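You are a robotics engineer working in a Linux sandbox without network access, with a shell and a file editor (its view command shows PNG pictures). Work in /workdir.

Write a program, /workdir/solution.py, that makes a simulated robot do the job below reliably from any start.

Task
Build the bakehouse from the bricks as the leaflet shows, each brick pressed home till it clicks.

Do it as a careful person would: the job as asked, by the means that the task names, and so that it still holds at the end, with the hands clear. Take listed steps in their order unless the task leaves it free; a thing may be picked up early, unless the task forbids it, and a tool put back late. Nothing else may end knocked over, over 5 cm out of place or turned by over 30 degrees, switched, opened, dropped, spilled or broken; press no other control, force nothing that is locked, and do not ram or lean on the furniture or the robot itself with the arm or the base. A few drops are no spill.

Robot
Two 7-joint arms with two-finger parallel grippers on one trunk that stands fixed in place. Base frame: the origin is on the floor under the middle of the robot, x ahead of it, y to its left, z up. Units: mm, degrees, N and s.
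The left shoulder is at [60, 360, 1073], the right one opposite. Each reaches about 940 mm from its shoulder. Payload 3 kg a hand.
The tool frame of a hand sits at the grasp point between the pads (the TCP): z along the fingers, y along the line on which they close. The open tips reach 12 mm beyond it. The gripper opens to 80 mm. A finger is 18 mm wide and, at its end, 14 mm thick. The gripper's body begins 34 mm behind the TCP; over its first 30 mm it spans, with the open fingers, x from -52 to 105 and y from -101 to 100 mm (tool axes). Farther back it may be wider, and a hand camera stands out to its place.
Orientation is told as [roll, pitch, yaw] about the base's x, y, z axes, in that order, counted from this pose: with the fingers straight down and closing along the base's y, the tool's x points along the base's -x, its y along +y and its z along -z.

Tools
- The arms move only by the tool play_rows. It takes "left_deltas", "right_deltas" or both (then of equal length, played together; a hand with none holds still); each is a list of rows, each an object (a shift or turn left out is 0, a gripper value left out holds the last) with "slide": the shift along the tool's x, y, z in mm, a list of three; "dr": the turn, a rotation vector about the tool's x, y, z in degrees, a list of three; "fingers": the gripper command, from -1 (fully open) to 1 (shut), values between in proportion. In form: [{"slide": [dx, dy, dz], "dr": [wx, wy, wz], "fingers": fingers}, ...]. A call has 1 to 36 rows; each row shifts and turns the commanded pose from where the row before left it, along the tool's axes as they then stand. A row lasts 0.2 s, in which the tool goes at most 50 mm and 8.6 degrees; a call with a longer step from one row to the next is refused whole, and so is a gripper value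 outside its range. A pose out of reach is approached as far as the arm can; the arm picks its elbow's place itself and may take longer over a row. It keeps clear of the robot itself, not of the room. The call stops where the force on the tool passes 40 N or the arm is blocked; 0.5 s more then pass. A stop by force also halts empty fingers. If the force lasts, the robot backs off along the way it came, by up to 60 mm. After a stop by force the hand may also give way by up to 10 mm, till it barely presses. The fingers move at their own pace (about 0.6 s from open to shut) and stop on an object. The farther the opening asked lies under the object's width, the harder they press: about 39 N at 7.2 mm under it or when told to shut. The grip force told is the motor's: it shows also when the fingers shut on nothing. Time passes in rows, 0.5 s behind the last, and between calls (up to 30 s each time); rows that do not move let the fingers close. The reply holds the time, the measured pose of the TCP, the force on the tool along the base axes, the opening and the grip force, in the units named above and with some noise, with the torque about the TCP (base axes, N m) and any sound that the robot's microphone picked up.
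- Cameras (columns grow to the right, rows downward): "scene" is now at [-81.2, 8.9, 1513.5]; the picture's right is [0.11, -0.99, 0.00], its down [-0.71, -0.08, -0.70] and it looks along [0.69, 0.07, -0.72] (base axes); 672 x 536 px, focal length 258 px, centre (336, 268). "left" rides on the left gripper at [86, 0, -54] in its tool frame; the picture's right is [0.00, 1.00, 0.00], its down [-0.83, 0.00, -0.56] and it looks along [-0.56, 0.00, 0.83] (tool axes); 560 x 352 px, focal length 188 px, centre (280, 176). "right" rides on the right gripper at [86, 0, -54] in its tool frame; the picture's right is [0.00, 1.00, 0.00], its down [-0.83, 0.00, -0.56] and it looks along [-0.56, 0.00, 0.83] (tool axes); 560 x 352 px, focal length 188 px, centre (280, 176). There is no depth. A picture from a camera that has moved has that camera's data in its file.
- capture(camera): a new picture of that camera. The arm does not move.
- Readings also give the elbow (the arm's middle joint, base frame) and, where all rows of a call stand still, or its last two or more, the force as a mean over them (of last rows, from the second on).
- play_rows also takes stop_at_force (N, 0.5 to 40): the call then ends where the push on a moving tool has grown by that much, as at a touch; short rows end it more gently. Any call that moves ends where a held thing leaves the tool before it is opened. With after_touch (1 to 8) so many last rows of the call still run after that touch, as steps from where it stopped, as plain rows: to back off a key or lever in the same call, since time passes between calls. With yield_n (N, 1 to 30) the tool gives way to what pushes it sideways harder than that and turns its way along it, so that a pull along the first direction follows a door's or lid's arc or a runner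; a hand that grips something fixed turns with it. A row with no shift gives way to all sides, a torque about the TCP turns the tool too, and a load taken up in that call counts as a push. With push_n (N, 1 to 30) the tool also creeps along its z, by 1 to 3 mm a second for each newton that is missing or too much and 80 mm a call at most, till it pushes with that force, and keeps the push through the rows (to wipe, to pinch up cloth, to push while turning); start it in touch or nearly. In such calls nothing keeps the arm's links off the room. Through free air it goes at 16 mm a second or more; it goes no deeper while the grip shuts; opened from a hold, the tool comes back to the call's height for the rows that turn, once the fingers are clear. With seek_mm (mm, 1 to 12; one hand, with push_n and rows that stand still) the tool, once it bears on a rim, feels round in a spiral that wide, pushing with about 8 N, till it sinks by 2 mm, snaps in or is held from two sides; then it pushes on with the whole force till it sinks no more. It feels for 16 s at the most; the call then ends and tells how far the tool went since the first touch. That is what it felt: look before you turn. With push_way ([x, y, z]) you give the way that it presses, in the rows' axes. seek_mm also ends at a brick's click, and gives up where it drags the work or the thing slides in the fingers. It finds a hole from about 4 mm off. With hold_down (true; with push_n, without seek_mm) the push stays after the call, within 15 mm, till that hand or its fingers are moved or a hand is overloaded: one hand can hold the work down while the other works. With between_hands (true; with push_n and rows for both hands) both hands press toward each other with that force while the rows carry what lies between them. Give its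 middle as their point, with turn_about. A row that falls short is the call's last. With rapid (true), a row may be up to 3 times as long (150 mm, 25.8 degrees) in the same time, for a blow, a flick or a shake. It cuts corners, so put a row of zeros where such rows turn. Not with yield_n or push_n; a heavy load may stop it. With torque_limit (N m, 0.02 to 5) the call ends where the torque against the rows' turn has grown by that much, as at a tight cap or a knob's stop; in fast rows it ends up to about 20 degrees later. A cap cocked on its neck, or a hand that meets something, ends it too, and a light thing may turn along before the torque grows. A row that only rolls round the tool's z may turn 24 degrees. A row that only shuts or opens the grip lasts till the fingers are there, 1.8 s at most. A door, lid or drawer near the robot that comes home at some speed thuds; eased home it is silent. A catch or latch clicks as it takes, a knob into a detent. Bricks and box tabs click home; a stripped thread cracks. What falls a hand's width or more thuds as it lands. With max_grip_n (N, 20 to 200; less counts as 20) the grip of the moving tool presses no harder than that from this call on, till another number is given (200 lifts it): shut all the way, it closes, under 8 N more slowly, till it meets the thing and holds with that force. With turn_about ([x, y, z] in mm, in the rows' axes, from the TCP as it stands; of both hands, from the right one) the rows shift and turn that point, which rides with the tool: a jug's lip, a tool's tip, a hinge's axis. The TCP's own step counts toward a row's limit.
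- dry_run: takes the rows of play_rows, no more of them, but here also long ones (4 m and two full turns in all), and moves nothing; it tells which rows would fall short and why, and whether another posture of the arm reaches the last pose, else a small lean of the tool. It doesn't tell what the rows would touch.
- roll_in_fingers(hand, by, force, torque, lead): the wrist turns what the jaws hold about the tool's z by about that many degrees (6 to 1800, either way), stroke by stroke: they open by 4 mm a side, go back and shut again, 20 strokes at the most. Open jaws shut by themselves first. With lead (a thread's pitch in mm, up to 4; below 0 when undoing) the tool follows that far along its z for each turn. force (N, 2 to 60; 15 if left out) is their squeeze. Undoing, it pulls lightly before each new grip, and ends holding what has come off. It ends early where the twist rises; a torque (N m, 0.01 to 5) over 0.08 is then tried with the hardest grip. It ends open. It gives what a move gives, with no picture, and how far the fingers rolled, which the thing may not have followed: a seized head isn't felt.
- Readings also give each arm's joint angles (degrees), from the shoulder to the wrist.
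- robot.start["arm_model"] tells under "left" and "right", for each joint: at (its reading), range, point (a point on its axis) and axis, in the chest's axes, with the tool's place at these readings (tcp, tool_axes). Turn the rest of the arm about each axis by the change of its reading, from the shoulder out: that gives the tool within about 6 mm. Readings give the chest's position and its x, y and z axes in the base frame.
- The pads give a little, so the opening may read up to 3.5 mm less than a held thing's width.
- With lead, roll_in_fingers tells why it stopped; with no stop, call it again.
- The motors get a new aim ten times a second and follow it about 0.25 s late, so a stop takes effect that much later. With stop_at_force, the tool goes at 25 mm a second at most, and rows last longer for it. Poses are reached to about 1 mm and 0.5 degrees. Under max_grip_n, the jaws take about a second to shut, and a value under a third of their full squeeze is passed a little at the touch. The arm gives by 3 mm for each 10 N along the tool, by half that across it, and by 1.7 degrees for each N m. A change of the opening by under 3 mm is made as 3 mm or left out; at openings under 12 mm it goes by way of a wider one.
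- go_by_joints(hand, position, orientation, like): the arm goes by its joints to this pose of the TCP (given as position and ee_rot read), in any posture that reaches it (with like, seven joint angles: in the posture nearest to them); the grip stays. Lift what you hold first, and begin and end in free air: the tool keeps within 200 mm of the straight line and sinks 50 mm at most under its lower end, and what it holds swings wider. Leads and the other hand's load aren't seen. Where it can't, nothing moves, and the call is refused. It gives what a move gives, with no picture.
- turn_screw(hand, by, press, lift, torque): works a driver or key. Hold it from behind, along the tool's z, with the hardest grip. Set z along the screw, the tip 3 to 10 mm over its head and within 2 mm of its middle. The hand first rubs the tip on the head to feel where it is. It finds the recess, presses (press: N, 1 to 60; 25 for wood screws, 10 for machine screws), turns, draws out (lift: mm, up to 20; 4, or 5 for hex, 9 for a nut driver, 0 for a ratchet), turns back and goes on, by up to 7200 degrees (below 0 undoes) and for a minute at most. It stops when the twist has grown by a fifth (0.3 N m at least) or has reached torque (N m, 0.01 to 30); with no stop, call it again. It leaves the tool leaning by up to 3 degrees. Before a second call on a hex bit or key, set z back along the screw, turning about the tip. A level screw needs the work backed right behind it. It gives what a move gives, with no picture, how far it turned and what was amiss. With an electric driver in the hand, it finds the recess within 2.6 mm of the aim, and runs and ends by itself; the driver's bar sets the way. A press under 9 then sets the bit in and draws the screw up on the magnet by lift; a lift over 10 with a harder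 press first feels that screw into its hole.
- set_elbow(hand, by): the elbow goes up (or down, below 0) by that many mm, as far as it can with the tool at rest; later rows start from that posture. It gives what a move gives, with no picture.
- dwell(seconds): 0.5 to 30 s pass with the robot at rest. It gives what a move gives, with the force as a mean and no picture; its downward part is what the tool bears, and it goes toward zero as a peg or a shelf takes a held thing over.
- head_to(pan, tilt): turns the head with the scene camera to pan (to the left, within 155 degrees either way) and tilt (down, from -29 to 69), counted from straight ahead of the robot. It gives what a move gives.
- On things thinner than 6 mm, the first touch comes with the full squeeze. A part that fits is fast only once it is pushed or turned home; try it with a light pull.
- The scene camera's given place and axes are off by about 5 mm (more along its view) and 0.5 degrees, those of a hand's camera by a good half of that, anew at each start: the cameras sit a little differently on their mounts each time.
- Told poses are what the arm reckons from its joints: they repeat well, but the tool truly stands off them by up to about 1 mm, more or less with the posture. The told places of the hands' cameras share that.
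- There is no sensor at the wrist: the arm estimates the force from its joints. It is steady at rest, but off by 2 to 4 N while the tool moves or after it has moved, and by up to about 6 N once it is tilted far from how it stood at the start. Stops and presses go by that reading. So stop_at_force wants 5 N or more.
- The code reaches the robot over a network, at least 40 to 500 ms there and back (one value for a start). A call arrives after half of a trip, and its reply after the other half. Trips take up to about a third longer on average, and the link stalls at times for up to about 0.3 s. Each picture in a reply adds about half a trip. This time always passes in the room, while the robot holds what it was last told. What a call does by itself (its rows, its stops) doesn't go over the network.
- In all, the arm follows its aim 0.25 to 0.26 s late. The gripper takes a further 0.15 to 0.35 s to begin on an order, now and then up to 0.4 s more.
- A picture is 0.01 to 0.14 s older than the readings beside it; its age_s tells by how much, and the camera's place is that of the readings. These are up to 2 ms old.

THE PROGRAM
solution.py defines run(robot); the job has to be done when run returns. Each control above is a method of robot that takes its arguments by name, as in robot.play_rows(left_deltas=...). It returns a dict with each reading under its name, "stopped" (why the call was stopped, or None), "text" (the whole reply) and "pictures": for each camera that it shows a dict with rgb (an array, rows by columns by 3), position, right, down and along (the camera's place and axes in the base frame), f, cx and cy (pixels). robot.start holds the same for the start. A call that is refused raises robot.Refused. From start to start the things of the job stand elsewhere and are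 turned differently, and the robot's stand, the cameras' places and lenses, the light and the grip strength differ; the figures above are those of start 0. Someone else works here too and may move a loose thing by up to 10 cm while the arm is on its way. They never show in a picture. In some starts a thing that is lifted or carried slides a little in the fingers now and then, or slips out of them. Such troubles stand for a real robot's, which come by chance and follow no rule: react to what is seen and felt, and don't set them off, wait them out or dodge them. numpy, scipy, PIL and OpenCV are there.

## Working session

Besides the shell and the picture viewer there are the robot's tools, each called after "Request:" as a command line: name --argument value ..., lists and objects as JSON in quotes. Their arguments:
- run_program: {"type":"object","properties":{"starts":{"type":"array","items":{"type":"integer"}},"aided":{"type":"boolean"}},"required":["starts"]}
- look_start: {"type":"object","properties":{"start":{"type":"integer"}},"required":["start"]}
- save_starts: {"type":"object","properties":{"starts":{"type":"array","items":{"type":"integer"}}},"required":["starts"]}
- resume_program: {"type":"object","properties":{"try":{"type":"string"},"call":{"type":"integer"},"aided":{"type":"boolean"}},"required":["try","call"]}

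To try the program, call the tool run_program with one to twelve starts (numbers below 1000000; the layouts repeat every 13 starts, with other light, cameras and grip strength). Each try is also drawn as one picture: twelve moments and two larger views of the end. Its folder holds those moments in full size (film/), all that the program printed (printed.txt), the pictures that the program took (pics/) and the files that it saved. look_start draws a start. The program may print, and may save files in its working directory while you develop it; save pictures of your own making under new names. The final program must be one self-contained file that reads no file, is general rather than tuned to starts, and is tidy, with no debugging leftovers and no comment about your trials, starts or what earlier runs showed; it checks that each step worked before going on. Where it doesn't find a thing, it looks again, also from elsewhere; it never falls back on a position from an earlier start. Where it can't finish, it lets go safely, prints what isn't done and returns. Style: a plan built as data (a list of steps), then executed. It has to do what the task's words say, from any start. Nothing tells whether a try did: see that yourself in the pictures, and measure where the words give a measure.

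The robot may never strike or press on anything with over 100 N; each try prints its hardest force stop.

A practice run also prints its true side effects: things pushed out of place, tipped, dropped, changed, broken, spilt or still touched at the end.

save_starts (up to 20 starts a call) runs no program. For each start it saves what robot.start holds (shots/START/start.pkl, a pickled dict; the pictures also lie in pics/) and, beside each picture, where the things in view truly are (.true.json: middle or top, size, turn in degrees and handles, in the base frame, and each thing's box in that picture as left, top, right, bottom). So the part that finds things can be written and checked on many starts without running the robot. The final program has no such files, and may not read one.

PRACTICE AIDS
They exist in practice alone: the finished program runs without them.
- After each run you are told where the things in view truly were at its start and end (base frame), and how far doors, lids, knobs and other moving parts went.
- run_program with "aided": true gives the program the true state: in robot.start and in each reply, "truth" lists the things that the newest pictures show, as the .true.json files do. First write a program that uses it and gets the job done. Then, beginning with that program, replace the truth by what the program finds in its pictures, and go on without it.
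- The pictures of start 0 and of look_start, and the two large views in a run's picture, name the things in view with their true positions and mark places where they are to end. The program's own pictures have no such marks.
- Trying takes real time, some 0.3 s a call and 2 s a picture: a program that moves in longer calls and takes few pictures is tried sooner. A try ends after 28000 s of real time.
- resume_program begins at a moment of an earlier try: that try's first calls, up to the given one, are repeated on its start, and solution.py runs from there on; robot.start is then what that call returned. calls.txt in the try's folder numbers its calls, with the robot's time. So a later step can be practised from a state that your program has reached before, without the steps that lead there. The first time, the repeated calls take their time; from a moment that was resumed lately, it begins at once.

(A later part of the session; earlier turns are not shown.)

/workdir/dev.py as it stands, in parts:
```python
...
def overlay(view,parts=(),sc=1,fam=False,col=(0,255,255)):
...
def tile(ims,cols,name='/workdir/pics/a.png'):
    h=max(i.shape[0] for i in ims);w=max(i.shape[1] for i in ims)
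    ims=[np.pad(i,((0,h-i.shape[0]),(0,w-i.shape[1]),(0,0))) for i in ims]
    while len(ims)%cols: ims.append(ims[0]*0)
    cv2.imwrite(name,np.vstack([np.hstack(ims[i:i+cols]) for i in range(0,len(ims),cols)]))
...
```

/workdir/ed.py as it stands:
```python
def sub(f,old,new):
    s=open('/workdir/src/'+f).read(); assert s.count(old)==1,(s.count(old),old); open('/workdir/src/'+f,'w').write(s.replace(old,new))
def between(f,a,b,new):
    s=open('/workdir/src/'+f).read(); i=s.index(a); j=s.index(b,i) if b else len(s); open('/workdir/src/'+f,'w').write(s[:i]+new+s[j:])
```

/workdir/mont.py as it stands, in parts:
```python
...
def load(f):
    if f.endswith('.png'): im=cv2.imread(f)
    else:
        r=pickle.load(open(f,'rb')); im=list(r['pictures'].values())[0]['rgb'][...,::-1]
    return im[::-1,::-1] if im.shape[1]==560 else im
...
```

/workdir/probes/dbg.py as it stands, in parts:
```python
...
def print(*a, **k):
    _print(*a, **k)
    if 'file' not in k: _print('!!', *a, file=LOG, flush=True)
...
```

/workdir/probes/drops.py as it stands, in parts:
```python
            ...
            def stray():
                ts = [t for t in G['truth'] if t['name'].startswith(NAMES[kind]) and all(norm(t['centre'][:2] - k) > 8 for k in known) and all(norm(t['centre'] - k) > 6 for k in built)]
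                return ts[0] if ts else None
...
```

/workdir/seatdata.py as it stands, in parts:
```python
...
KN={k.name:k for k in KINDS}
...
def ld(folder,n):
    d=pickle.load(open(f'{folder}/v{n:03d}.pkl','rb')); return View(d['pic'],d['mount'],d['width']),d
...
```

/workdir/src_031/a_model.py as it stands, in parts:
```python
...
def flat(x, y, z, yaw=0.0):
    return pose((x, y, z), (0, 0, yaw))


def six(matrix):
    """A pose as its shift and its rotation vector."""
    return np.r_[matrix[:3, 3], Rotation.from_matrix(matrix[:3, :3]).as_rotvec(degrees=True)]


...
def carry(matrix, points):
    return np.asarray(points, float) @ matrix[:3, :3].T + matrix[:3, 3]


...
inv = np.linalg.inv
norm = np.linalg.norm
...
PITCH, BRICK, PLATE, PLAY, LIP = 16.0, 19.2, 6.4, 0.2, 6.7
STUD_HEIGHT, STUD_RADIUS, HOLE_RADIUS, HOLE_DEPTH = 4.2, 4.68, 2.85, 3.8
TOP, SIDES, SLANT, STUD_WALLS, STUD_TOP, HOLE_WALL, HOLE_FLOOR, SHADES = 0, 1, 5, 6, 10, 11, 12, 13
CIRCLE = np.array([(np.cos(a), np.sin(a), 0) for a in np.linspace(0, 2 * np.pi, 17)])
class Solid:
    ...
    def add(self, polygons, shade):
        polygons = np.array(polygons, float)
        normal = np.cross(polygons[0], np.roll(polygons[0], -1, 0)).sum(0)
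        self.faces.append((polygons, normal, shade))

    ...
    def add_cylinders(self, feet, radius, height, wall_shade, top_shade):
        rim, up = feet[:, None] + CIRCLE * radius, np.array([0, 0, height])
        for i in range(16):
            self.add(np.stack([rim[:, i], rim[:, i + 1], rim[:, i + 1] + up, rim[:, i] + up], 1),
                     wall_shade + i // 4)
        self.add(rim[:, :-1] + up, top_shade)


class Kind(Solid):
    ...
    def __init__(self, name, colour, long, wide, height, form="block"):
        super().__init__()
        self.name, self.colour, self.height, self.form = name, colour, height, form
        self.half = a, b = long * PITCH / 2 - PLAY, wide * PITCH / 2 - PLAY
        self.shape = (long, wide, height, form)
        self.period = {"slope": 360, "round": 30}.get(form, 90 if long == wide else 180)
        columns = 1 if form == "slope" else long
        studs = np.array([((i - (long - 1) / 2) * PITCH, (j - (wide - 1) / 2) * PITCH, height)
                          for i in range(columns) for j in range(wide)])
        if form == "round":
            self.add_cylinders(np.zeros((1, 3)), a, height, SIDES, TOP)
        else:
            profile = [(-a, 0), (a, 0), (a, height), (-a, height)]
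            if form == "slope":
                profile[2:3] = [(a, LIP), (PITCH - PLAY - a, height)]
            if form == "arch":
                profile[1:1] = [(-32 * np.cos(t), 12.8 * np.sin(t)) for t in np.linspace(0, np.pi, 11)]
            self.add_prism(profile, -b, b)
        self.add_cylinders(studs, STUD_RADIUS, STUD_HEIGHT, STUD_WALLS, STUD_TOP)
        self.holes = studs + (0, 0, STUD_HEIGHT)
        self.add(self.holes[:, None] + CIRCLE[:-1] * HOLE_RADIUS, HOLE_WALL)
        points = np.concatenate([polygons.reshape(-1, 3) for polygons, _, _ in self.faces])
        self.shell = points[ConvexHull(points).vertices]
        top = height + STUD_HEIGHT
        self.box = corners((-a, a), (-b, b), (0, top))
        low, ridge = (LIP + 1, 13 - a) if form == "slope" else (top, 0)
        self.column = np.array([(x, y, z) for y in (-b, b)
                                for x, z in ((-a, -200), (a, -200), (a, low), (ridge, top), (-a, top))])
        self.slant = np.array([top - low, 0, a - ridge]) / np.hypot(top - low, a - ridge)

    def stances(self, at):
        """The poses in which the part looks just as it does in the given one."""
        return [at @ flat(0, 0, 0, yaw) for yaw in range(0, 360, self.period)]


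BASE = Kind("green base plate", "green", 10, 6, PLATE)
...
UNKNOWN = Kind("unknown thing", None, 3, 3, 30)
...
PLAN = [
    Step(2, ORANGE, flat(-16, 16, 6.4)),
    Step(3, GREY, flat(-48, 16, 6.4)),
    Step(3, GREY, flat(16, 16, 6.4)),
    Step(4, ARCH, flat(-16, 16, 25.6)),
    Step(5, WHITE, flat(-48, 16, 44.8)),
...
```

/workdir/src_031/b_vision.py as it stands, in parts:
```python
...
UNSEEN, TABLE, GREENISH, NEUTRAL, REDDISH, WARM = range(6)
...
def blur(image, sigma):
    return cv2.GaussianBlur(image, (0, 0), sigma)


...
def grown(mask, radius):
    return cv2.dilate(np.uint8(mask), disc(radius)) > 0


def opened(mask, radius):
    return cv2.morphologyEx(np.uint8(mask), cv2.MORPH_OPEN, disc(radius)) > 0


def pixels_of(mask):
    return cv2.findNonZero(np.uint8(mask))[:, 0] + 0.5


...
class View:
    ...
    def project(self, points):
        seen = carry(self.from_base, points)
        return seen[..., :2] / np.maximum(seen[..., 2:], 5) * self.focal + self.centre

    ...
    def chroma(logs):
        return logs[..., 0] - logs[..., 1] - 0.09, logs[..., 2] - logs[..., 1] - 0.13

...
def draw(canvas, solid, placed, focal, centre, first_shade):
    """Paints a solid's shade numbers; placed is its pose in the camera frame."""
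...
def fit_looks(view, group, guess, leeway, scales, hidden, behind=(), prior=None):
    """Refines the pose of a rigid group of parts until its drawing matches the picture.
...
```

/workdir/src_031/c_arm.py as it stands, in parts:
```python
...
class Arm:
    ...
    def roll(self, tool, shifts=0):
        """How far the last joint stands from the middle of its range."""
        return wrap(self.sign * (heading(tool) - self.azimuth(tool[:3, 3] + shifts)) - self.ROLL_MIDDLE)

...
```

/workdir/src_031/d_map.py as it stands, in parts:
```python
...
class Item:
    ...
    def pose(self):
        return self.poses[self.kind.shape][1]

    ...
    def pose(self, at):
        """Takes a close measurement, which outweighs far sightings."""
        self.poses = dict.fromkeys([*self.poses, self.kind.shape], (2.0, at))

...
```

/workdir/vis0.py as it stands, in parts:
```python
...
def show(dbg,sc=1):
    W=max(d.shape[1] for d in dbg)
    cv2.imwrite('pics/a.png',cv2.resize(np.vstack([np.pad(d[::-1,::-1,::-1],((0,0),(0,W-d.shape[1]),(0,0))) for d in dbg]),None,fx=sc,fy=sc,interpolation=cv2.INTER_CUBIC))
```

View /workdir/pics/a.png

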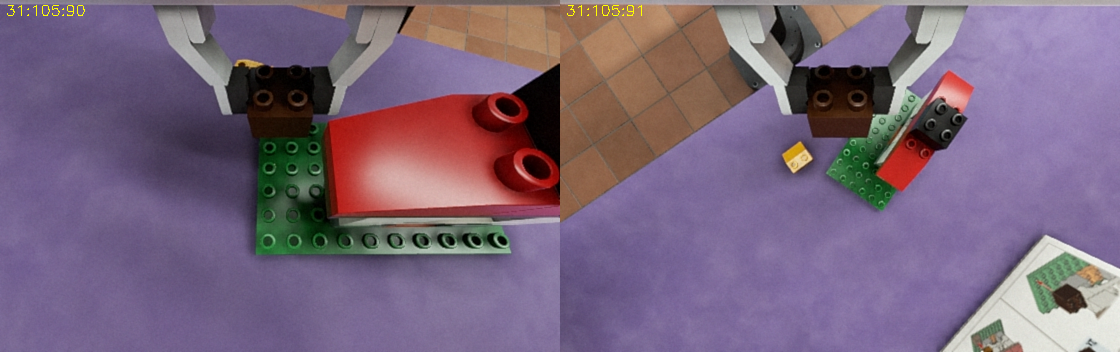

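```bash
cd /workdir && cat runs/029_start23/printed.txt | cut -c1-200; python - <<'P'
from seatdata import *
D=pickle.load(open('runs/029_start23/drops.pkl','rb'))
ims=[]
for d in D:
    print(d['kind'],d['first'],d['truth'])
for d in D[:8]:
    for n in (0,1,3):
        v,x=ld('runs/029_start23',d['first']+n)
        im=np.ascontiguousarray(v.rgb[::-1,::-1,::-1].astype(np.uint8))
        p=v.size-v.project(np.array(d['truth']['centre'],float)); p=np.clip(p.astype(int),70,v.size-70)
        ims.append(cv2.resize(im[p[1]-70:p[1]+70,p[0]-70:p[0]+70],None,fx=1.5,fy=1.5,interpolation=cv2.INTER_CUBIC))
tile(ims,6)
P
```

```text
DROP BROWN aim [ 2. 50.] landed [178.  -3.  16.] (90, [740.0, 772.0])
trouble the brown brick has left the fingers
DROP BROWN aim [-13.  36.] landed [123.  -2.  16.] (90, [740.0, 772.0])
  width 22.8 put down 90
DROP BLACK aim [43.  4.] landed [65. -4. 23.] (14, [747.0, 779.0])
trouble the black brick has left the fingers
DROP BLACK aim [ -8. -40.] landed [ 32. -76.  16.] (90, [740.0, 772.0])
  width 34.6 put down 90
DROP YELLOW aim [ 43. -24.] landed [ 51. -43.  26.] (90, [751.0, 782.0])
  width 22.8 put down 90
DROP ROUND aim [38.  5.] landed [51. -7. 17.] (115, [742.0, 771.0])
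  not cleared
brown brick 2 {'name': 'brown two-by-two brick', 'centre': [838.0, -53.0, 756.0], 'size': [32.0, 32.0, 23.0], 'yaw': -57.0, 'tilt': 90, 'foot_top_z': [740.0, 772.0]}
brown brick 10 {'name': 'brown two-by-two brick', 'centre': [789.0, -29.0, 756.0], 'size': [32.0, 32.0, 23.0], 'yaw': -27.0, 'tilt': 90, 'foot_top_z': [740.0, 772.0]}
brown brick 16 {'name': 'brown two-by-two brick', 'centre': [735.0, -121.0, 756.0], 'size': [32.0, 32.0, 23.0], 'yaw': -6.0, 'tilt': 90, 'foot_top_z': [740.0, 772.0]}
black brick 23 {'name': 'black two-by-two brick', 'centre': [735.0, -7.0, 763.0], 'size': [32.0, 32.0, 23.0], 'yaw': 73.0, 'tilt': 14, 'foot_top_z': [747.0, 779.0]}
black brick 31 {'name': 'black two-by-two brick', 'centre': [675.0, -58.0, 756.0], 'size': [32.0, 32.0, 23.0], 'yaw': 125.0, 'tilt': 90, 'foot_top_z': [740.0, 772.0]}
black brick 37 {'name': 'black two-by-two brick', 'centre': [764.0, -194.0, 756.0], 'size': [32.0, 32.0, 23.0], 'yaw': 80.0, 'tilt': 90, 'foot_top_z': [740.0, 772.0]}
yellow slope 44 {'name': 'yellow two-by-two sloped brick', 'centre': [706.0, -36.0, 766.0], 'size': [32.0, 32.0, 23.0], 'yaw': -18.0, 'tilt': 90, 'foot_top_z': [751.0, 782.0]}
yellow slope 50 {'name': 'yellow two-by-two sloped brick', 'centre': [795.0, -269.0, 756.0], 'size': [32.0, 32.0, 23.0], 'yaw': -55.0, 'tilt': 90, 'foot_top_z': [740.0, 772.0]}
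white round brick 57 {'name': 'white round brick', 'centre': [721.0, -4.0, 757.0], 'size': [16.0, 16.0, 23.0], 'yaw': -10.0, 'tilt': 115, 'foot_top_z': [742.0, 771.0]}
```

View /workdir/pics/a.png

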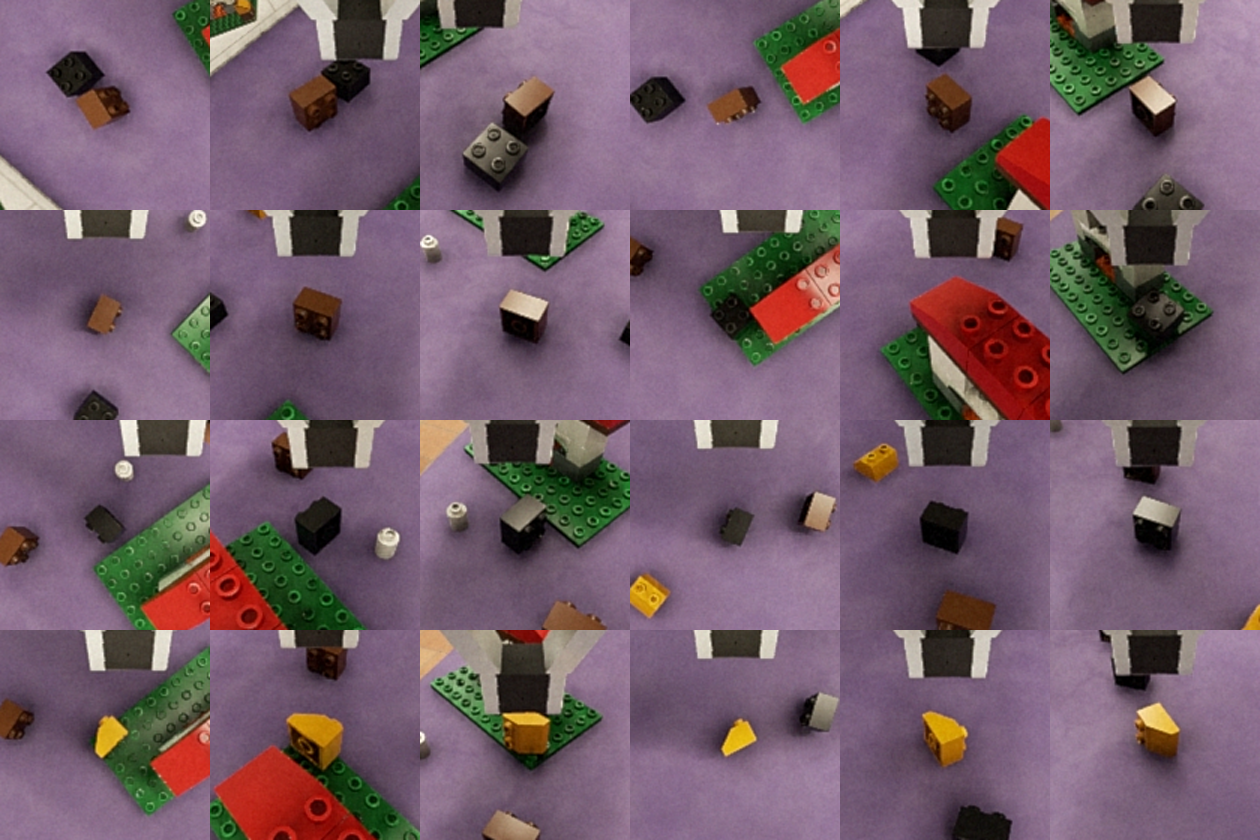

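```bash
cd /workdir && python - <<'P'
from ed import *
between('b_vision.py','def fit_rim(','def draw(','''def rim_between(patch, ground):
    """Points along the border between two sets of pixels."""
    rim = [pixels_of(border) + half
           for border, half in (((patch[:, 1:] & ground[:, :-1]) | (patch[:, :-1] & ground[:, 1:]), (0.5, 0)),
                                ((patch[1:] & ground[:-1]) | (patch[:-1] & ground[1:]), (0, 0.5))) if border.any()]
    rim = np.concatenate(rim + [np.zeros((0, 2))])
    return rim[::len(rim) // 250 + 1]


def fit_rims(kind, rims, guess, leeway):
    """Refines a part's pose until its outline runs along the rims, each given with its view."""
    spread = np.diag(leeway)[np.flatnonzero(leeway)]

    def placed(values):
        change = values @ spread
        return guess @ pose(change[:3], change[3:])

    def outside(view, rim, shell):
        pixels = view.project(shell)
        outline = pixels[cv2.convexHull(np.float32(pixels), returnPoints=False)[:, 0]]
        normals = (np.roll(outline, -1, 0) - outline)[:, ::-1] * (1, -1)
        normals /= norm(normals, axis=1, keepdims=True) + 1e-9
        return (rim @ normals.T - (outline * normals).sum(1)).max(1)

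    def errors(values):
        shell = carry(placed(values), kind.shell)
        return np.concatenate([np.arcsinh(outside(view, rim, shell) - 0.7) for view, rim in rims] + [2 * values])

    return placed(least_squares(errors, np.zeros(len(spread)), loss="soft_l1", x_scale=0.1, max_nfev=20, ftol=1e-4).x)


def fit_rim(view, kind, patch, hidden, guess, leeway):
    """Fits a part's outline to the border between a patch and the table."""
    rim = rim_between(patch, (view.family == TABLE) & ~hidden & ~patch)
    return fit_rims(kind, [(view, rim)], guess, leeway) if len(rim) >= 20 else guess


''')
P
mkdir -p work && cat > work/stray.py <<'P'
FAMILIES = {"neutral": (NEUTRAL,), "red": (REDDISH,), "brown": (WARM, REDDISH), "orange": (WARM,), "yellow": (WARM,)}


def signs_of(view, kind, things):
    """For each pixel: 1 if it may show a stray part of a kind, -1 if not, 0 if a known thing may hide one."""
    def cover(chosen):
        return view.cover([carry(at, other.shell) for other, at in things if other is not BASE and chosen(other)], 3)

    alike = cover(lambda other: set(FAMILIES.get(other.colour, ())) & set(FAMILIES[kind.colour]))
    stands_out = opened(np.isin(view.family, FAMILIES[kind.colour]) & ~alike, 2)
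    return np.select([view.blind, view.family <= GREENISH, cover(lambda other: True)], [0, -1, stands_out], 1)


def trace_stray(views, signs, points):
    """Of some points, the middle of those where the views best agree on a stray part; None if they don't."""
    votes = np.zeros(len(points))
    for view, sign in zip(views, signs):
        pixels = np.clip(view.project(points), 0, view.size - 1).astype(int)
        votes += blur(np.float32(np.where(sign < 0, -1.5, sign)), 2)[pixels[:, 1], pixels[:, 0]]
    best = points[np.argmax(votes)]
    return points[(votes > 0.8 * votes.max()) & (norm(points - best, axis=1) < 30)].mean(0) if votes.max() > 1.3 else None
P
cat > t36.py <<'P'
from seatdata import *
exec(open('work/stray.py').read())
F='runs/029_start23'
D=pickle.load(open(F+'/drops.pkl','rb'))
KN[UNKNOWN.name]=UNKNOWN
ims=[]
for d in D:
    vs=[ld(F,d['first']+n) for n in range(5)]; x=vs[0][1]; views=[v for v,_ in vs]
    kind=KN[d['kind']]
    things=[(KN[n],at) for n,at in d['items']]+[(BASE,x['base'])]+[(s.kind,x['base']@s.at) for s in PLAN[:x['built']]]
    signs=[signs_of(v,kind,things) for v in views]
    pts=np.mgrid[560:920:5,-300:300:5,6:130:6].reshape(3,-1).T+(0,0,x['table'])
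    p=trace_stray(views,signs,pts)
    print(kind.name,p,d['truth']['centre'])
    for v,s in zip(views,signs):
        im=(v.rgb[...,::-1]*0.6+np.array([(60,0,0),(0,0,0),(0,100,100)])[s+1]).astype(np.uint8)
        q=np.clip(v.project(np.array(d['truth']['centre'],float)).astype(int),60,v.size-60)
        ims.append(im[q[1]-60:q[1]+60,q[0]-60:q[0]+60][::-1,::-1])
tile(ims,10)
P
export OMP_NUM_THREADS=1 OPENBLAS_NUM_THREADS=1; python t36.py
```

```text
brown brick [839.58 -56.27 756.43] [838.0, -53.0, 756.0]
brown brick [788.22 -29.96 758.91] [789.0, -29.0, 756.0]
brown brick [ 734.37 -123.06  758.13] [735.0, -121.0, 756.0]
black brick [735.06  -7.04 756.66] [735.0, -7.0, 763.0]
black brick [674.01 -57.94 757.88] [675.0, -58.0, 756.0]
black brick [ 764.   -193.92  757.9 ] [764.0, -194.0, 756.0]
yellow slope [705.25 -33.42 760.5 ] [706.0, -36.0, 766.0]
yellow slope [ 795.88 -265.69  758.65] [795.0, -269.0, 756.0]
white round brick [720.    -4.07 754.09] [721.0, -4.0, 757.0]
```

View /workdir/pics/a.png

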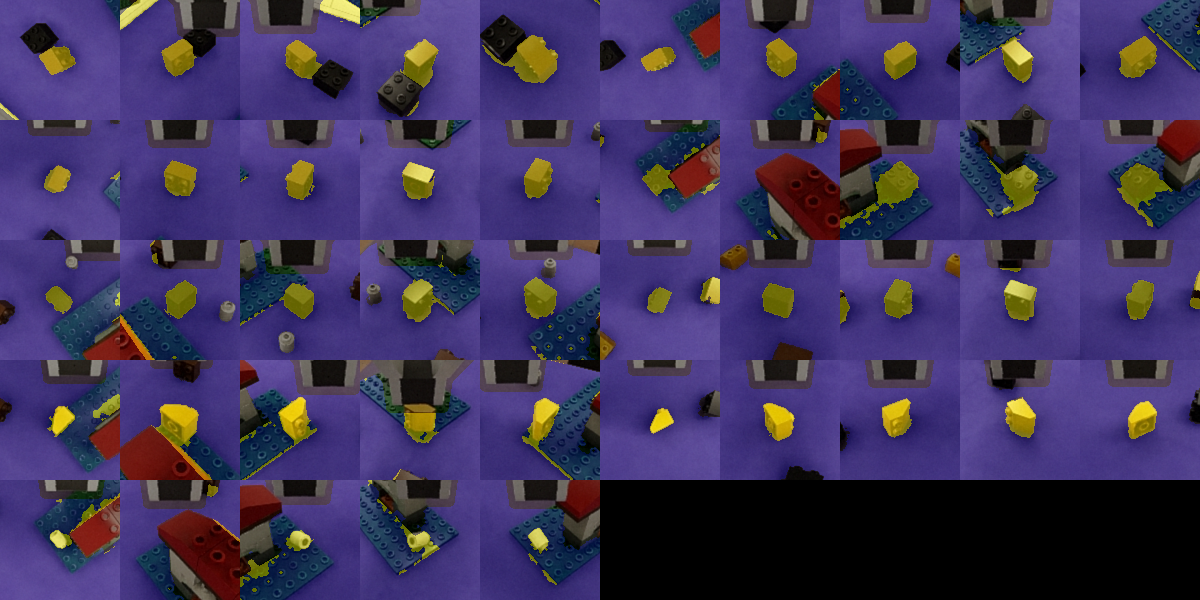

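```bash
cd /workdir && cat > t37.py <<'P'
from seatdata import *
F='runs/029_start23'
D=pickle.load(open(F+'/drops.pkl','rb'))
ims=[]
for d in (D[3],D[8]):
  for mode in (0,1):
    for n in range(5):
        v,x=ld(F,d['first']+n)
        a,b=v.chroma(v.logs)
        if mode: im=cv2.applyColorMap(np.uint8(np.clip((a+0.5)*255,0,255)),cv2.COLORMAP_JET)
        else: im=np.uint8(255*(v.rgb[...,::-1]/255)**0.5)
        q=np.clip(v.project(np.array(d['truth']['centre'],float)).astype(int),50,v.size-50)
        ims.append(cv2.resize(im[q[1]-50:q[1]+50,q[0]-50:q[0]+50][::-1,::-1],None,fx=2,fy=2,interpolation=cv2.INTER_NEAREST))
tile(ims,5)
P
export OMP_NUM_THREADS=1 OPENBLAS_NUM_THREADS=1; python t37.py
```

```text
(no output)
```

View /workdir/pics/a.png

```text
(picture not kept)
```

```bash
cd /workdir && python - <<'P'
from ed import *
sub('a_model.py','''        self.add_cylinders(studs, STUD_RADIUS''','''        self.add_underside(long)
        self.add_cylinders(studs, STUD_RADIUS''')
sub('a_model.py','''    def stances(self, at):''','''    def add_underside(self, long):
        a, b = self.half
        if self.form == "round":
            self.add([CIRCLE[:0:-1] * a], SLANT)
            self.add([CIRCLE[:0:-1] * STUD_RADIUS], HOLLOW)
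        elif self.form != "arch":
            tubes = np.array([((i + 1 - long / 2) * PITCH, 0, 0) for i in range(long - 1)])[:, None]
            self.add([[(x * (a - WALL), y * (b - WALL), 0) for x, y in ((-1, -1), (-1, 1), (1, 1), (1, -1))]], HOLLOW)
            self.add(tubes + CIRCLE[:0:-1] * TUBE_RADIUS, SLANT)
            self.add(tubes + CIRCLE[:0:-1] * STUD_RADIUS, HOLLOW)

    @property
    def middle(self):
        return self.box.mean(0)

    def stances(self, at):''')
sub('a_model.py','''TOP, SIDES, SLANT, STUD_WALLS, STUD_TOP, HOLE_WALL, HOLE_FLOOR, SHADES = 0, 1, 5, 6, 10, 11, 12, 13''','''WALL, TUBE_RADIUS = 3.0, 6.6
TOP, SIDES, SLANT, STUD_WALLS, STUD_TOP, HOLE_WALL, HOLE_FLOOR, HOLLOW, SHADES = 0, 1, 5, 6, 10, 11, 12, 13, 14''')
P
cat > work/stray.py <<'P'
FAMILIES = {"neutral": (NEUTRAL,), "red": (REDDISH,), "brown": (WARM, REDDISH), "orange": (WARM,), "yellow": (WARM,)}


def signs_of(view, kind, things):
    """For each pixel: 1 if it may show a stray part of a kind, -1 if not, 0 if a known thing may hide one."""
    def cover(parts):
        return view.cover([carry(at, other.shell) for other, at in parts], 3)

    families = FAMILIES[kind.colour]
    parts = [(other, at) for other, at in things if other is not BASE]
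    alike = [(other, at) for other, at in parts if set(FAMILIES.get(other.colour, families)) & set(families)]
    ground = (view.family == TABLE) | (view.chroma(view.logs)[0] < -0.2)
    stands_out = opened(np.isin(view.family, families) & ~cover(alike), 2)
    return np.select([view.blind, ~opened(~ground, 2), cover(parts)], [0, -1, stands_out], 1)


def trace_stray(views, signs, points):
    """Of some points, the middle of those where the views best agree on a stray part; None if they don't."""
    votes = np.zeros(len(points))
    for view, sign in zip(views, signs):
        pixels = np.clip(view.project(points), 0, view.size - 1).astype(int)
        votes += blur(np.float32(np.where(sign < 0, -1.5, sign)), 2)[pixels[:, 1], pixels[:, 0]]
    best = points[np.argmax(votes)]
    return points[(votes > 0.8 * votes.max()) & (norm(points - best, axis=1) < 30)].mean(0) if votes.max() > 1.3 else None


def fit_stray(views, signs, kind, place):
    """The pose of a part that lies any way up round a place, and how well it covers what the views show."""
    ball = place + (norm(kind.middle - kind.box[0]) + 6) * Rotation.create_group("I").apply((0, 0.3, 0.95))
    patches = [(sign > 0) & view.cover([ball]) for view, sign in zip(views, signs)]
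    rims = [(view, rim_between(patch, sign < 0)[::3]) for view, patch, sign in zip(views, patches, signs)]

    def overlap(at):
        drawn = [view.cover([carry(at, kind.shell)]) & (sign != 0) for view, sign in zip(views, signs)]
        return np.logical_and(drawn, patches).sum() / (np.logical_or(drawn, patches).sum() + 1)

    turns = [(0, pitch, 0) for pitch in range(0, 360 if kind.form == "slope" else 181, 45)] + [(90, 0, 0), (-90, 0, 0)] * (kind.period > 90)
    starts = [flat(*place, yaw) @ pose(turn=turn) @ pose(-kind.middle) for turn in turns for yaw in range(0, 360, 30)]
    starts = sorted(starts, key=overlap)[-40:]
    fits = [fit_rims(kind, rims, at, (10, 10, 10, 30, 30, 30)) for at in starts]
    fits = sorted(((overlap(at), at) for at in fits), key=lambda fit: -fit[0])
    distinct = []
    for score, at in fits:
        if score > fits[0][0] - 0.06 and all(min(norm(six(inv(stance) @ at)[3:]) for stance in kind.stances(other)) > 25 for _, other in distinct):
            distinct.append((score, at))
    return distinct
P
cat > t36.py <<'P'
from seatdata import *
exec(open('work/stray.py').read())
F=sys.argv[1]
D=pickle.load(open(F+'/drops.pkl','rb'))
KN[UNKNOWN.name]=UNKNOWN
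ims=[]
for d in D:
    vs=[ld(F,d['first']+n) for n in range(5)]; x=vs[0][1]; views=[v for v,_ in vs]
    kind=KN[d['kind']]
    things=[(KN[n],at) for n,at in d['items']]+[(BASE,x['base'])]+[(s.kind,x['base']@s.at) for s in PLAN[:x['built']]]
    signs=[signs_of(v,kind,things) for v in views]
    pts=np.mgrid[560:920:5,-300:300:5,6:130:6].reshape(3,-1).T+(0,0,x['table'])
    p=trace_stray(views,signs,pts)
    t0=time.time(); R=fit_stray(views,signs,kind,p)
    print(kind.name,p,d['truth']['centre'],d['truth']['tilt'],round(time.time()-t0,1))
    for s,at in R[:6]:
        m=[fit_looks(v,[(kind,np.eye(4))],at,(1,1,1,1,1,1),(1.0,0.8),sg==0) for v,sg in zip(views,signs)]
        print('    ',round(s,3),carry(at,kind.middle),'z',at[:3,2],'misfit',np.array([f.misfit for f in m]),np.mean([f.misfit for f in m]).round(3))
    for v,s in zip(views,signs):
        im=overlay(v,[(kind,R[0][1])],2)[::-1,::-1]
        q=np.clip(v.project(np.array(d['truth']['centre'],float)).astype(int),30,v.size-30)*2
        ims.append(im[q[1]-60:q[1]+60,q[0]-60:q[0]+60][::-1,::-1])
tile(ims,10)
P
export OMP_NUM_THREADS=1 OPENBLAS_NUM_THREADS=1; python t36.py runs/029_start23
```

```text
brown brick [839.57 -56.19 756.38] [838.0, -53.0, 756.0] 90 3.5
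     0.876 [838.8  -54.96 754.49] z [-0.9   0.39 -0.21] misfit [0.49 0.54 0.52 0.65 0.73] 0.588
     0.87 [840.71 -55.45 754.71] z [ 0.9  -0.4   0.16] misfit [0.57 0.6  0.63 0.59 0.82] 0.644
     0.837 [841.   -56.04 753.83] z [ 0.61 -0.11 -0.78] misfit [0.64 0.68 0.75 0.85 0.81] 0.746
     0.833 [839.29 -55.49 756.2 ] z [-0.6   0.17  0.78] misfit [0.62 0.67 0.75 0.83 0.79] 0.733
     0.82 [839.96 -54.87 754.39] z [-0.47  0.19 -0.86] misfit [0.61 0.78 0.76 0.87 0.92] 0.79
     0.82 [841.26 -56.02 755.14] z [ 0.51 -0.17  0.84] misfit [0.6  0.69 0.72 0.79 0.89] 0.738
brown brick [788.41 -30.04 758.54] [789.0, -29.0, 756.0] 90 3.1
     0.891 [788.7  -29.56 754.63] z [ 0.46  0.89 -0.01] misfit [0.44 0.4  0.42 0.56 0.49] 0.462
     0.887 [788.02 -31.09 754.48] z [-0.46 -0.88 -0.08] misfit [0.5  0.53 0.4  0.4  0.59] 0.486
brown brick [ 734.34 -122.83  758.19] [735.0, -121.0, 756.0] 90 3.3
     0.89 [ 734.4  -121.78  754.59] z [-0.05  1.   -0.  ] misfit [0.62 0.47 0.49 0.49 0.39] 0.493
     0.884 [ 734.5  -123.32  754.53] z [ 0.02 -1.    0.01] misfit [0.69 0.54 0.46 0.42 0.59] 0.538
black brick [737.08  -9.29 764.94] [735.0, -7.0, 763.0] 14 3.4
     0.683 [736.73  -8.46 759.9 ] z [-0.38 -0.92 -0.09] misfit [0.69 0.87 0.91 0.95 0.8 ] 0.844
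     0.68 [737.84  -4.53 762.73] z [0.23 0.69 0.69] misfit [0.83 0.98 0.83 0.94 0.83] 0.883
     0.674 [736.4   -4.65 760.22] z [0.34 0.89 0.3 ] misfit [0.57 0.92 0.87 0.95 0.82] 0.825
     0.667 [735.71  -7.92 761.14] z [ 0.26  0.91 -0.32] misfit [0.63 0.85 0.85 0.89 0.86] 0.818
     0.658 [738.98  -6.38 762.73] z [-0.23 -0.65 -0.73] misfit [0.78 0.94 0.9  0.91 0.82] 0.872
     0.653 [739.37  -6.31 759.17] z [ 0.91 -0.32  0.26] misfit [0.78 0.91 0.77 0.91 0.78] 0.829
black brick [673.14 -58.94 758.39] [675.0, -58.0, 756.0] 90 1.8
     0.875 [675.03 -58.93 753.98] z [ 0.96 -0.21  0.16] misfit [0.34 0.3  0.54 0.51 0.49] 0.437
     0.856 [673.06 -58.29 754.48] z [-0.95  0.24 -0.21] misfit [0.45 0.42 0.57 0.63 0.54] 0.521
black brick [ 764.08 -193.91  757.75] [764.0, -194.0, 756.0] 90 2.7
     0.884 [ 764.   -194.73  754.36] z [-0.13 -0.99  0.07] misfit [0.38 0.18 0.33 0.36 0.27] 0.303
     0.868 [ 764.53 -193.    754.29] z [ 0.06  0.99 -0.12] misfit [0.57 0.29 0.51 0.52 0.48] 0.475
yellow slope [705.18 -33.12 761.78] [706.0, -36.0, 766.0] 90 1.8
     0.871 [705.6  -35.84 766.14] z [-0.29 -0.96 -0.04] misfit [0.24 0.41 0.41 0.52 0.48] 0.412
     0.842 [705.64 -29.72 766.09] z [-0.35  0.94 -0.02] misfit [0.42 0.65 0.63 0.65 0.68] 0.607
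yellow slope [ 795.88 -265.69  758.65] [795.0, -269.0, 756.0] 90 1.7
     0.916 [ 794.77 -269.12  756.2 ] z [-0.83 -0.56  0.04] misfit [0.23 0.33 0.33 0.3  0.33] 0.304
     0.883 [ 798.68 -264.56  755.65] z [ 0.3   0.95 -0.06] misfit [0.4  0.56 0.61 0.51 0.54] 0.525
white round brick [720.83  -5.56 756.65] [721.0, -4.0, 757.0] 115 1.7
     0.81 [721.68  -3.75 756.73] z [ 0.39  0.84 -0.39] misfit [0.14 1.   0.24 0.22 0.23] 0.366
     0.795 [721.05  -5.63 756.42] z [-0.38 -0.83  0.4 ] misfit [0.23 1.   0.36 0.48 0.47] 0.508
```

```bash
cd /workdir && cat > t37.py <<'P'
from seatdata import *
exec(open('work/stray.py').read())
F=sys.argv[1]
D=pickle.load(open(F+'/drops.pkl','rb'))
KN[UNKNOWN.name]=UNKNOWN
ims=[]
for d in [D[int(i)] for i in sys.argv[2:]]:
    vs=[ld(F,d['first']+n) for n in range(5)]; x=vs[0][1]; views=[v for v,_ in vs]
    kind=KN[d['kind']]
    things=[(KN[n],at) for n,at in d['items']]+[(BASE,x['base'])]+[(s.kind,x['base']@s.at) for s in PLAN[:x['built']]]
    signs=[signs_of(v,kind,things) for v in views]
    pts=np.mgrid[560:920:5,-300:300:5,6:130:6].reshape(3,-1).T+(0,0,x['table'])
    p=trace_stray(views,signs,pts)
    R=fit_stray(views,signs,kind,p)
    for mode in (0,1):
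      for v,s in zip(views,signs):
        if mode: im=cv2.resize((v.rgb[...,::-1]*0.6+np.array([(60,0,0),(0,0,0),(0,100,100)])[s+1]).astype(np.uint8),None,fx=3,fy=3,interpolation=cv2.INTER_NEAREST)
        else: im=overlay(v,[(kind,R[0][1])],3)[::-1,::-1]
        q=np.clip(v.project(np.array(d['truth']['centre'],float)).astype(int),35,v.size-35)*3
        ims.append(im[q[1]-105:q[1]+105,q[0]-105:q[0]+105][::-1,::-1])
tile(ims,5)
P
export OMP_NUM_THREADS=1 OPENBLAS_NUM_THREADS=1; python t37.py runs/029_start23 3
```

```text
(no output)
```

View /workdir/pics/a.png

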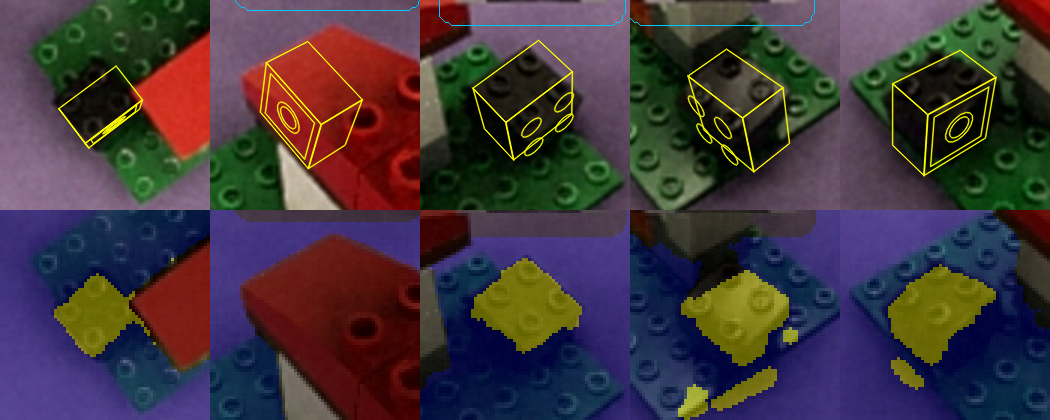

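```bash
cd /workdir && cat > work/stray.py <<'P'
FAMILIES = {"neutral": (NEUTRAL,), "red": (REDDISH,), "brown": (WARM, REDDISH), "orange": (WARM,), "yellow": (WARM,)}


def signs_of(view, kind, things):
    """For each pixel: 1 if it may show a stray part of a kind, -1 if it doesn't, 0 if there is no telling."""
    def cover(parts):
        return view.cover([carry(at, other.shell) for other, at in parts], 3)

    families = FAMILIES[kind.colour]
    parts = [(other, at) for other, at in things if other is not BASE]
    alike = [(other, at) for other, at in parts if set(FAMILIES.get(other.colour, families)) & set(families)]
    ground = (view.family == TABLE) | (view.family == GREENISH)
    stuff = ~ground & (view.chroma(view.logs)[0] > -0.2)
    stray = opened(stuff & (~cover(parts) | np.isin(view.family, families) & ~cover(alike)), 2)
    return np.select([view.blind, ground, stray], [0, -1, 1], 0)


def trace_stray(views, signs, points):
    """Of some points, the middle of those where the views best agree on a stray part; None if they don't."""
    votes = np.zeros(len(points))
    for view, sign in zip(views, signs):
        pixels = np.clip(view.project(points), 0, view.size - 1).astype(int)
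        votes += blur(np.float32(np.where(sign < 0, -1.5, sign)), 2)[pixels[:, 1], pixels[:, 0]]
    near = norm(points - points[np.argmax(votes)], axis=1) < 30
    return points[near & (votes > 0.8 * votes.max())].mean(0) if votes.max() > 1.3 else None


def fit_stray(views, signs, kind, place):
    """The pose of a part that lies any way up round a place; None if no pose fits the views."""
    ball = place + (norm(kind.middle - kind.box[0]) + 6) * Rotation.create_group("I").apply((0, 0.3, 0.95))
    patches = [(sign > 0) & view.cover([ball]) for view, sign in zip(views, signs)]
    rims = [(view, rim_between(grown(patch, 1) & (sign >= 0), sign < 0)[::3]) for view, patch, sign in zip(views, patches, signs)]

    def overlap(at):
        drawn = [view.cover([carry(at, kind.shell)]) & (sign != 0) for view, sign in zip(views, signs)]
        return np.logical_and(drawn, patches).sum() / (np.logical_or(drawn, patches).sum() + 1)

    turns = [(0, pitch, 0) for pitch in range(0, 360 if kind.form == "slope" else 181, 45)] + [(90, 0, 0), (-90, 0, 0)] * (kind.period > 90)
    starts = [flat(*place, yaw) @ pose(turn=turn) @ pose(-kind.middle) for turn in turns for yaw in range(0, 360, 30)]
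    starts = sorted(starts, key=overlap)[-40:]
    fits = [fit_rims(kind, rims, at, (10, 10, 10, 30, 30, 30)) for at in starts]
    fits = sorted(((overlap(at), at) for at in fits), key=lambda fit: -fit[0])
    distinct = []
    for score, at in fits:
        if score > fits[0][0] - 0.1 and all(min(norm(six(inv(stance) @ at)[3:]) for stance in kind.stances(other)) > 25 for _, other in distinct):
            distinct.append((score, at))
    return distinct
P
export OMP_NUM_THREADS=1 OPENBLAS_NUM_THREADS=1; sed -i 's/sg==0) for v,sg/v.blind|v.cover([carry(a,k.shell) for k,a in things if k is not BASE],2)) for v,sg/; s/R\[:6\]/R[:4]/' t36.py; python t36.py runs/029_start23
```

```text
brown brick [839.58 -56.27 756.43] [838.0, -53.0, 756.0] 90 2.8
     0.884 [838.81 -55.   754.41] z [-0.91  0.37 -0.2 ] misfit [0.5  0.5  0.54 0.64 0.74] 0.584
     0.88 [840.79 -55.5  754.76] z [ 0.91 -0.38  0.15] misfit [0.57 0.57 0.63 0.58 0.83] 0.635
     0.838 [841.11 -55.61 754.  ] z [ 0.61 -0.13 -0.78] misfit [0.64 0.63 0.77 0.85 0.8 ] 0.738
     0.835 [838.87 -55.34 756.9 ] z [-0.62  0.11  0.78] misfit [0.62 0.62 0.74 0.85 0.82] 0.731
brown brick [788.41 -30.04 758.54] [789.0, -29.0, 756.0] 90 2.5
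     0.898 [788.76 -29.61 754.52] z [ 0.43  0.9  -0.03] misfit [0.46 0.39 0.43 0.54 0.47] 0.459
     0.891 [787.96 -31.14 754.37] z [-0.49 -0.87 -0.09] misfit [0.52 0.54 0.4  0.37 0.61] 0.488
     0.825 [788.77 -30.41 755.76] z [0.73 0.61 0.31] misfit [0.72 0.72 0.81 0.87 0.74] 0.774
brown brick [ 734.34 -122.83  758.19] [735.0, -121.0, 756.0] 90 2.5
     0.899 [ 734.3  -121.72  754.73] z [-0.02  1.   -0.01] misfit [0.6  0.42 0.44 0.41 0.36] 0.45
     0.887 [ 734.29 -123.68  754.27] z [-0.08 -1.   -0.  ] misfit [0.64 0.49 0.46 0.2  0.54] 0.466
     0.805 [ 734.62 -122.94  756.6 ] z [-0.11 -0.1   0.99] misfit [0.87 0.68 0.82 0.91 0.78] 0.813
     0.801 [ 735.12 -122.62  752.71] z [ 0.12  0.1  -0.99] misfit [0.82 0.68 0.81 0.91 0.77] 0.796
black brick [737.35  -8.95 763.65] [735.0, -7.0, 763.0] 14 2.4
     0.876 [735.69  -6.34 755.58] z [ 0.07  0.25 -0.96] misfit [0.52 1.   0.73 0.85 0.72] 0.762
     0.875 [735.63  -7.02 759.3 ] z [-0.07 -0.24  0.97] misfit [0.49 1.   0.57 0.74 0.72] 0.706
     0.871 [738.18  -9.14 757.67] z [-0.35 -0.94  0.02] misfit [0.73 1.   0.89 0.88 0.7 ] 0.842
     0.859 [739.21  -5.91 757.4 ] z [0.4  0.92 0.05] misfit [0.86 1.   0.83 0.88 0.69] 0.852
black brick [673.68 -58.28 758.23] [675.0, -58.0, 756.0] 90 2.5
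     0.901 [674.73 -58.82 753.83] z [ 0.97 -0.15  0.19] misfit [0.38 0.39 0.6  0.64 0.53] 0.508
     0.884 [673.1  -57.94 754.63] z [-0.95  0.27 -0.15] misfit [0.52 0.38 0.51 0.6  0.52] 0.505
     0.834 [673.19 -58.34 754.75] z [-0.89 -0.22 -0.4 ] misfit [0.63 0.54 0.71 0.85 0.66] 0.678
     0.815 [673.97 -59.39 755.63] z [ 0.64 -0.66  0.39] misfit [0.68 0.59 0.73 0.83 0.73] 0.714
black brick [ 764.08 -193.91  757.75] [764.0, -194.0, 756.0] 90 2.7
     0.891 [ 764.16 -194.81  754.37] z [-0.13 -0.99  0.08] misfit [0.38 0.18 0.33 0.39 0.3 ] 0.316
     0.875 [ 764.51 -193.01  754.27] z [ 0.07  0.99 -0.14] misfit [0.58 0.3  0.51 0.49 0.47] 0.472
     0.798 [ 764.41 -193.41  757.01] z [ 0.04 -0.03  1.  ] misfit [0.61 0.62 0.72 0.91 0.7 ] 0.71
     0.794 [ 764.32 -193.52  753.17] z [-0.03  0.03 -1.  ] misfit [0.6  0.62 0.71 0.89 0.7 ] 0.704
yellow slope [705.18 -33.2  761.38] [706.0, -36.0, 766.0] 90 2.7
     0.896 [705.36 -35.72 766.61] z [-0.31 -0.95 -0.03] misfit [0.25 0.4  0.4  0.51 0.48] 0.409
     0.868 [705.24 -29.85 766.75] z [-0.38  0.92 -0.04] misfit [0.44 0.66 0.64 0.65 0.69] 0.617
     0.827 [704.75 -30.73 764.19] z [-0.11  0.99  0.1 ] misfit [0.68 0.72 0.76 0.73 0.79] 0.735
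     0.796 [704.55 -30.49 767.85] z [-0.22  0.95 -0.22] misfit [0.59 0.77 0.81 0.7  0.83] 0.739
yellow slope [ 795.88 -265.69  758.65] [795.0, -269.0, 756.0] 90 2.6
     0.921 [ 794.82 -269.19  756.17] z [-0.83 -0.55  0.04] misfit [0.22 0.33 0.33 0.32 0.34] 0.309
     0.888 [ 798.52 -264.4   755.72] z [ 0.28  0.96 -0.06] misfit [0.4  0.56 0.61 0.53 0.55] 0.53
     0.829 [ 794.4  -268.58  757.2 ] z [-0.82 -0.57  0.  ] misfit [0.55 0.49 0.66 0.74 0.47] 0.583
white round brick [720.5   -5.25 755.85] [721.0, -4.0, 757.0] 115 2.6
     0.838 [721.62  -3.61 756.54] z [ 0.38  0.83 -0.4 ] misfit [0.15 1.   0.31 0.3  0.26] 0.404
     0.817 [720.98  -5.56 756.25] z [-0.38 -0.81  0.45] misfit [0.2  1.   0.3  0.48 0.48] 0.491
     0.771 [721.44  -4.14 755.63] z [0.51 0.86 0.08] misfit [0.31 1.   0.73 0.69 0.38] 0.622
     0.746 [721.22  -5.85 756.42] z [-0.39 -0.88 -0.26] misfit [0.27 1.   0.72 0.73 0.53] 0.648
```

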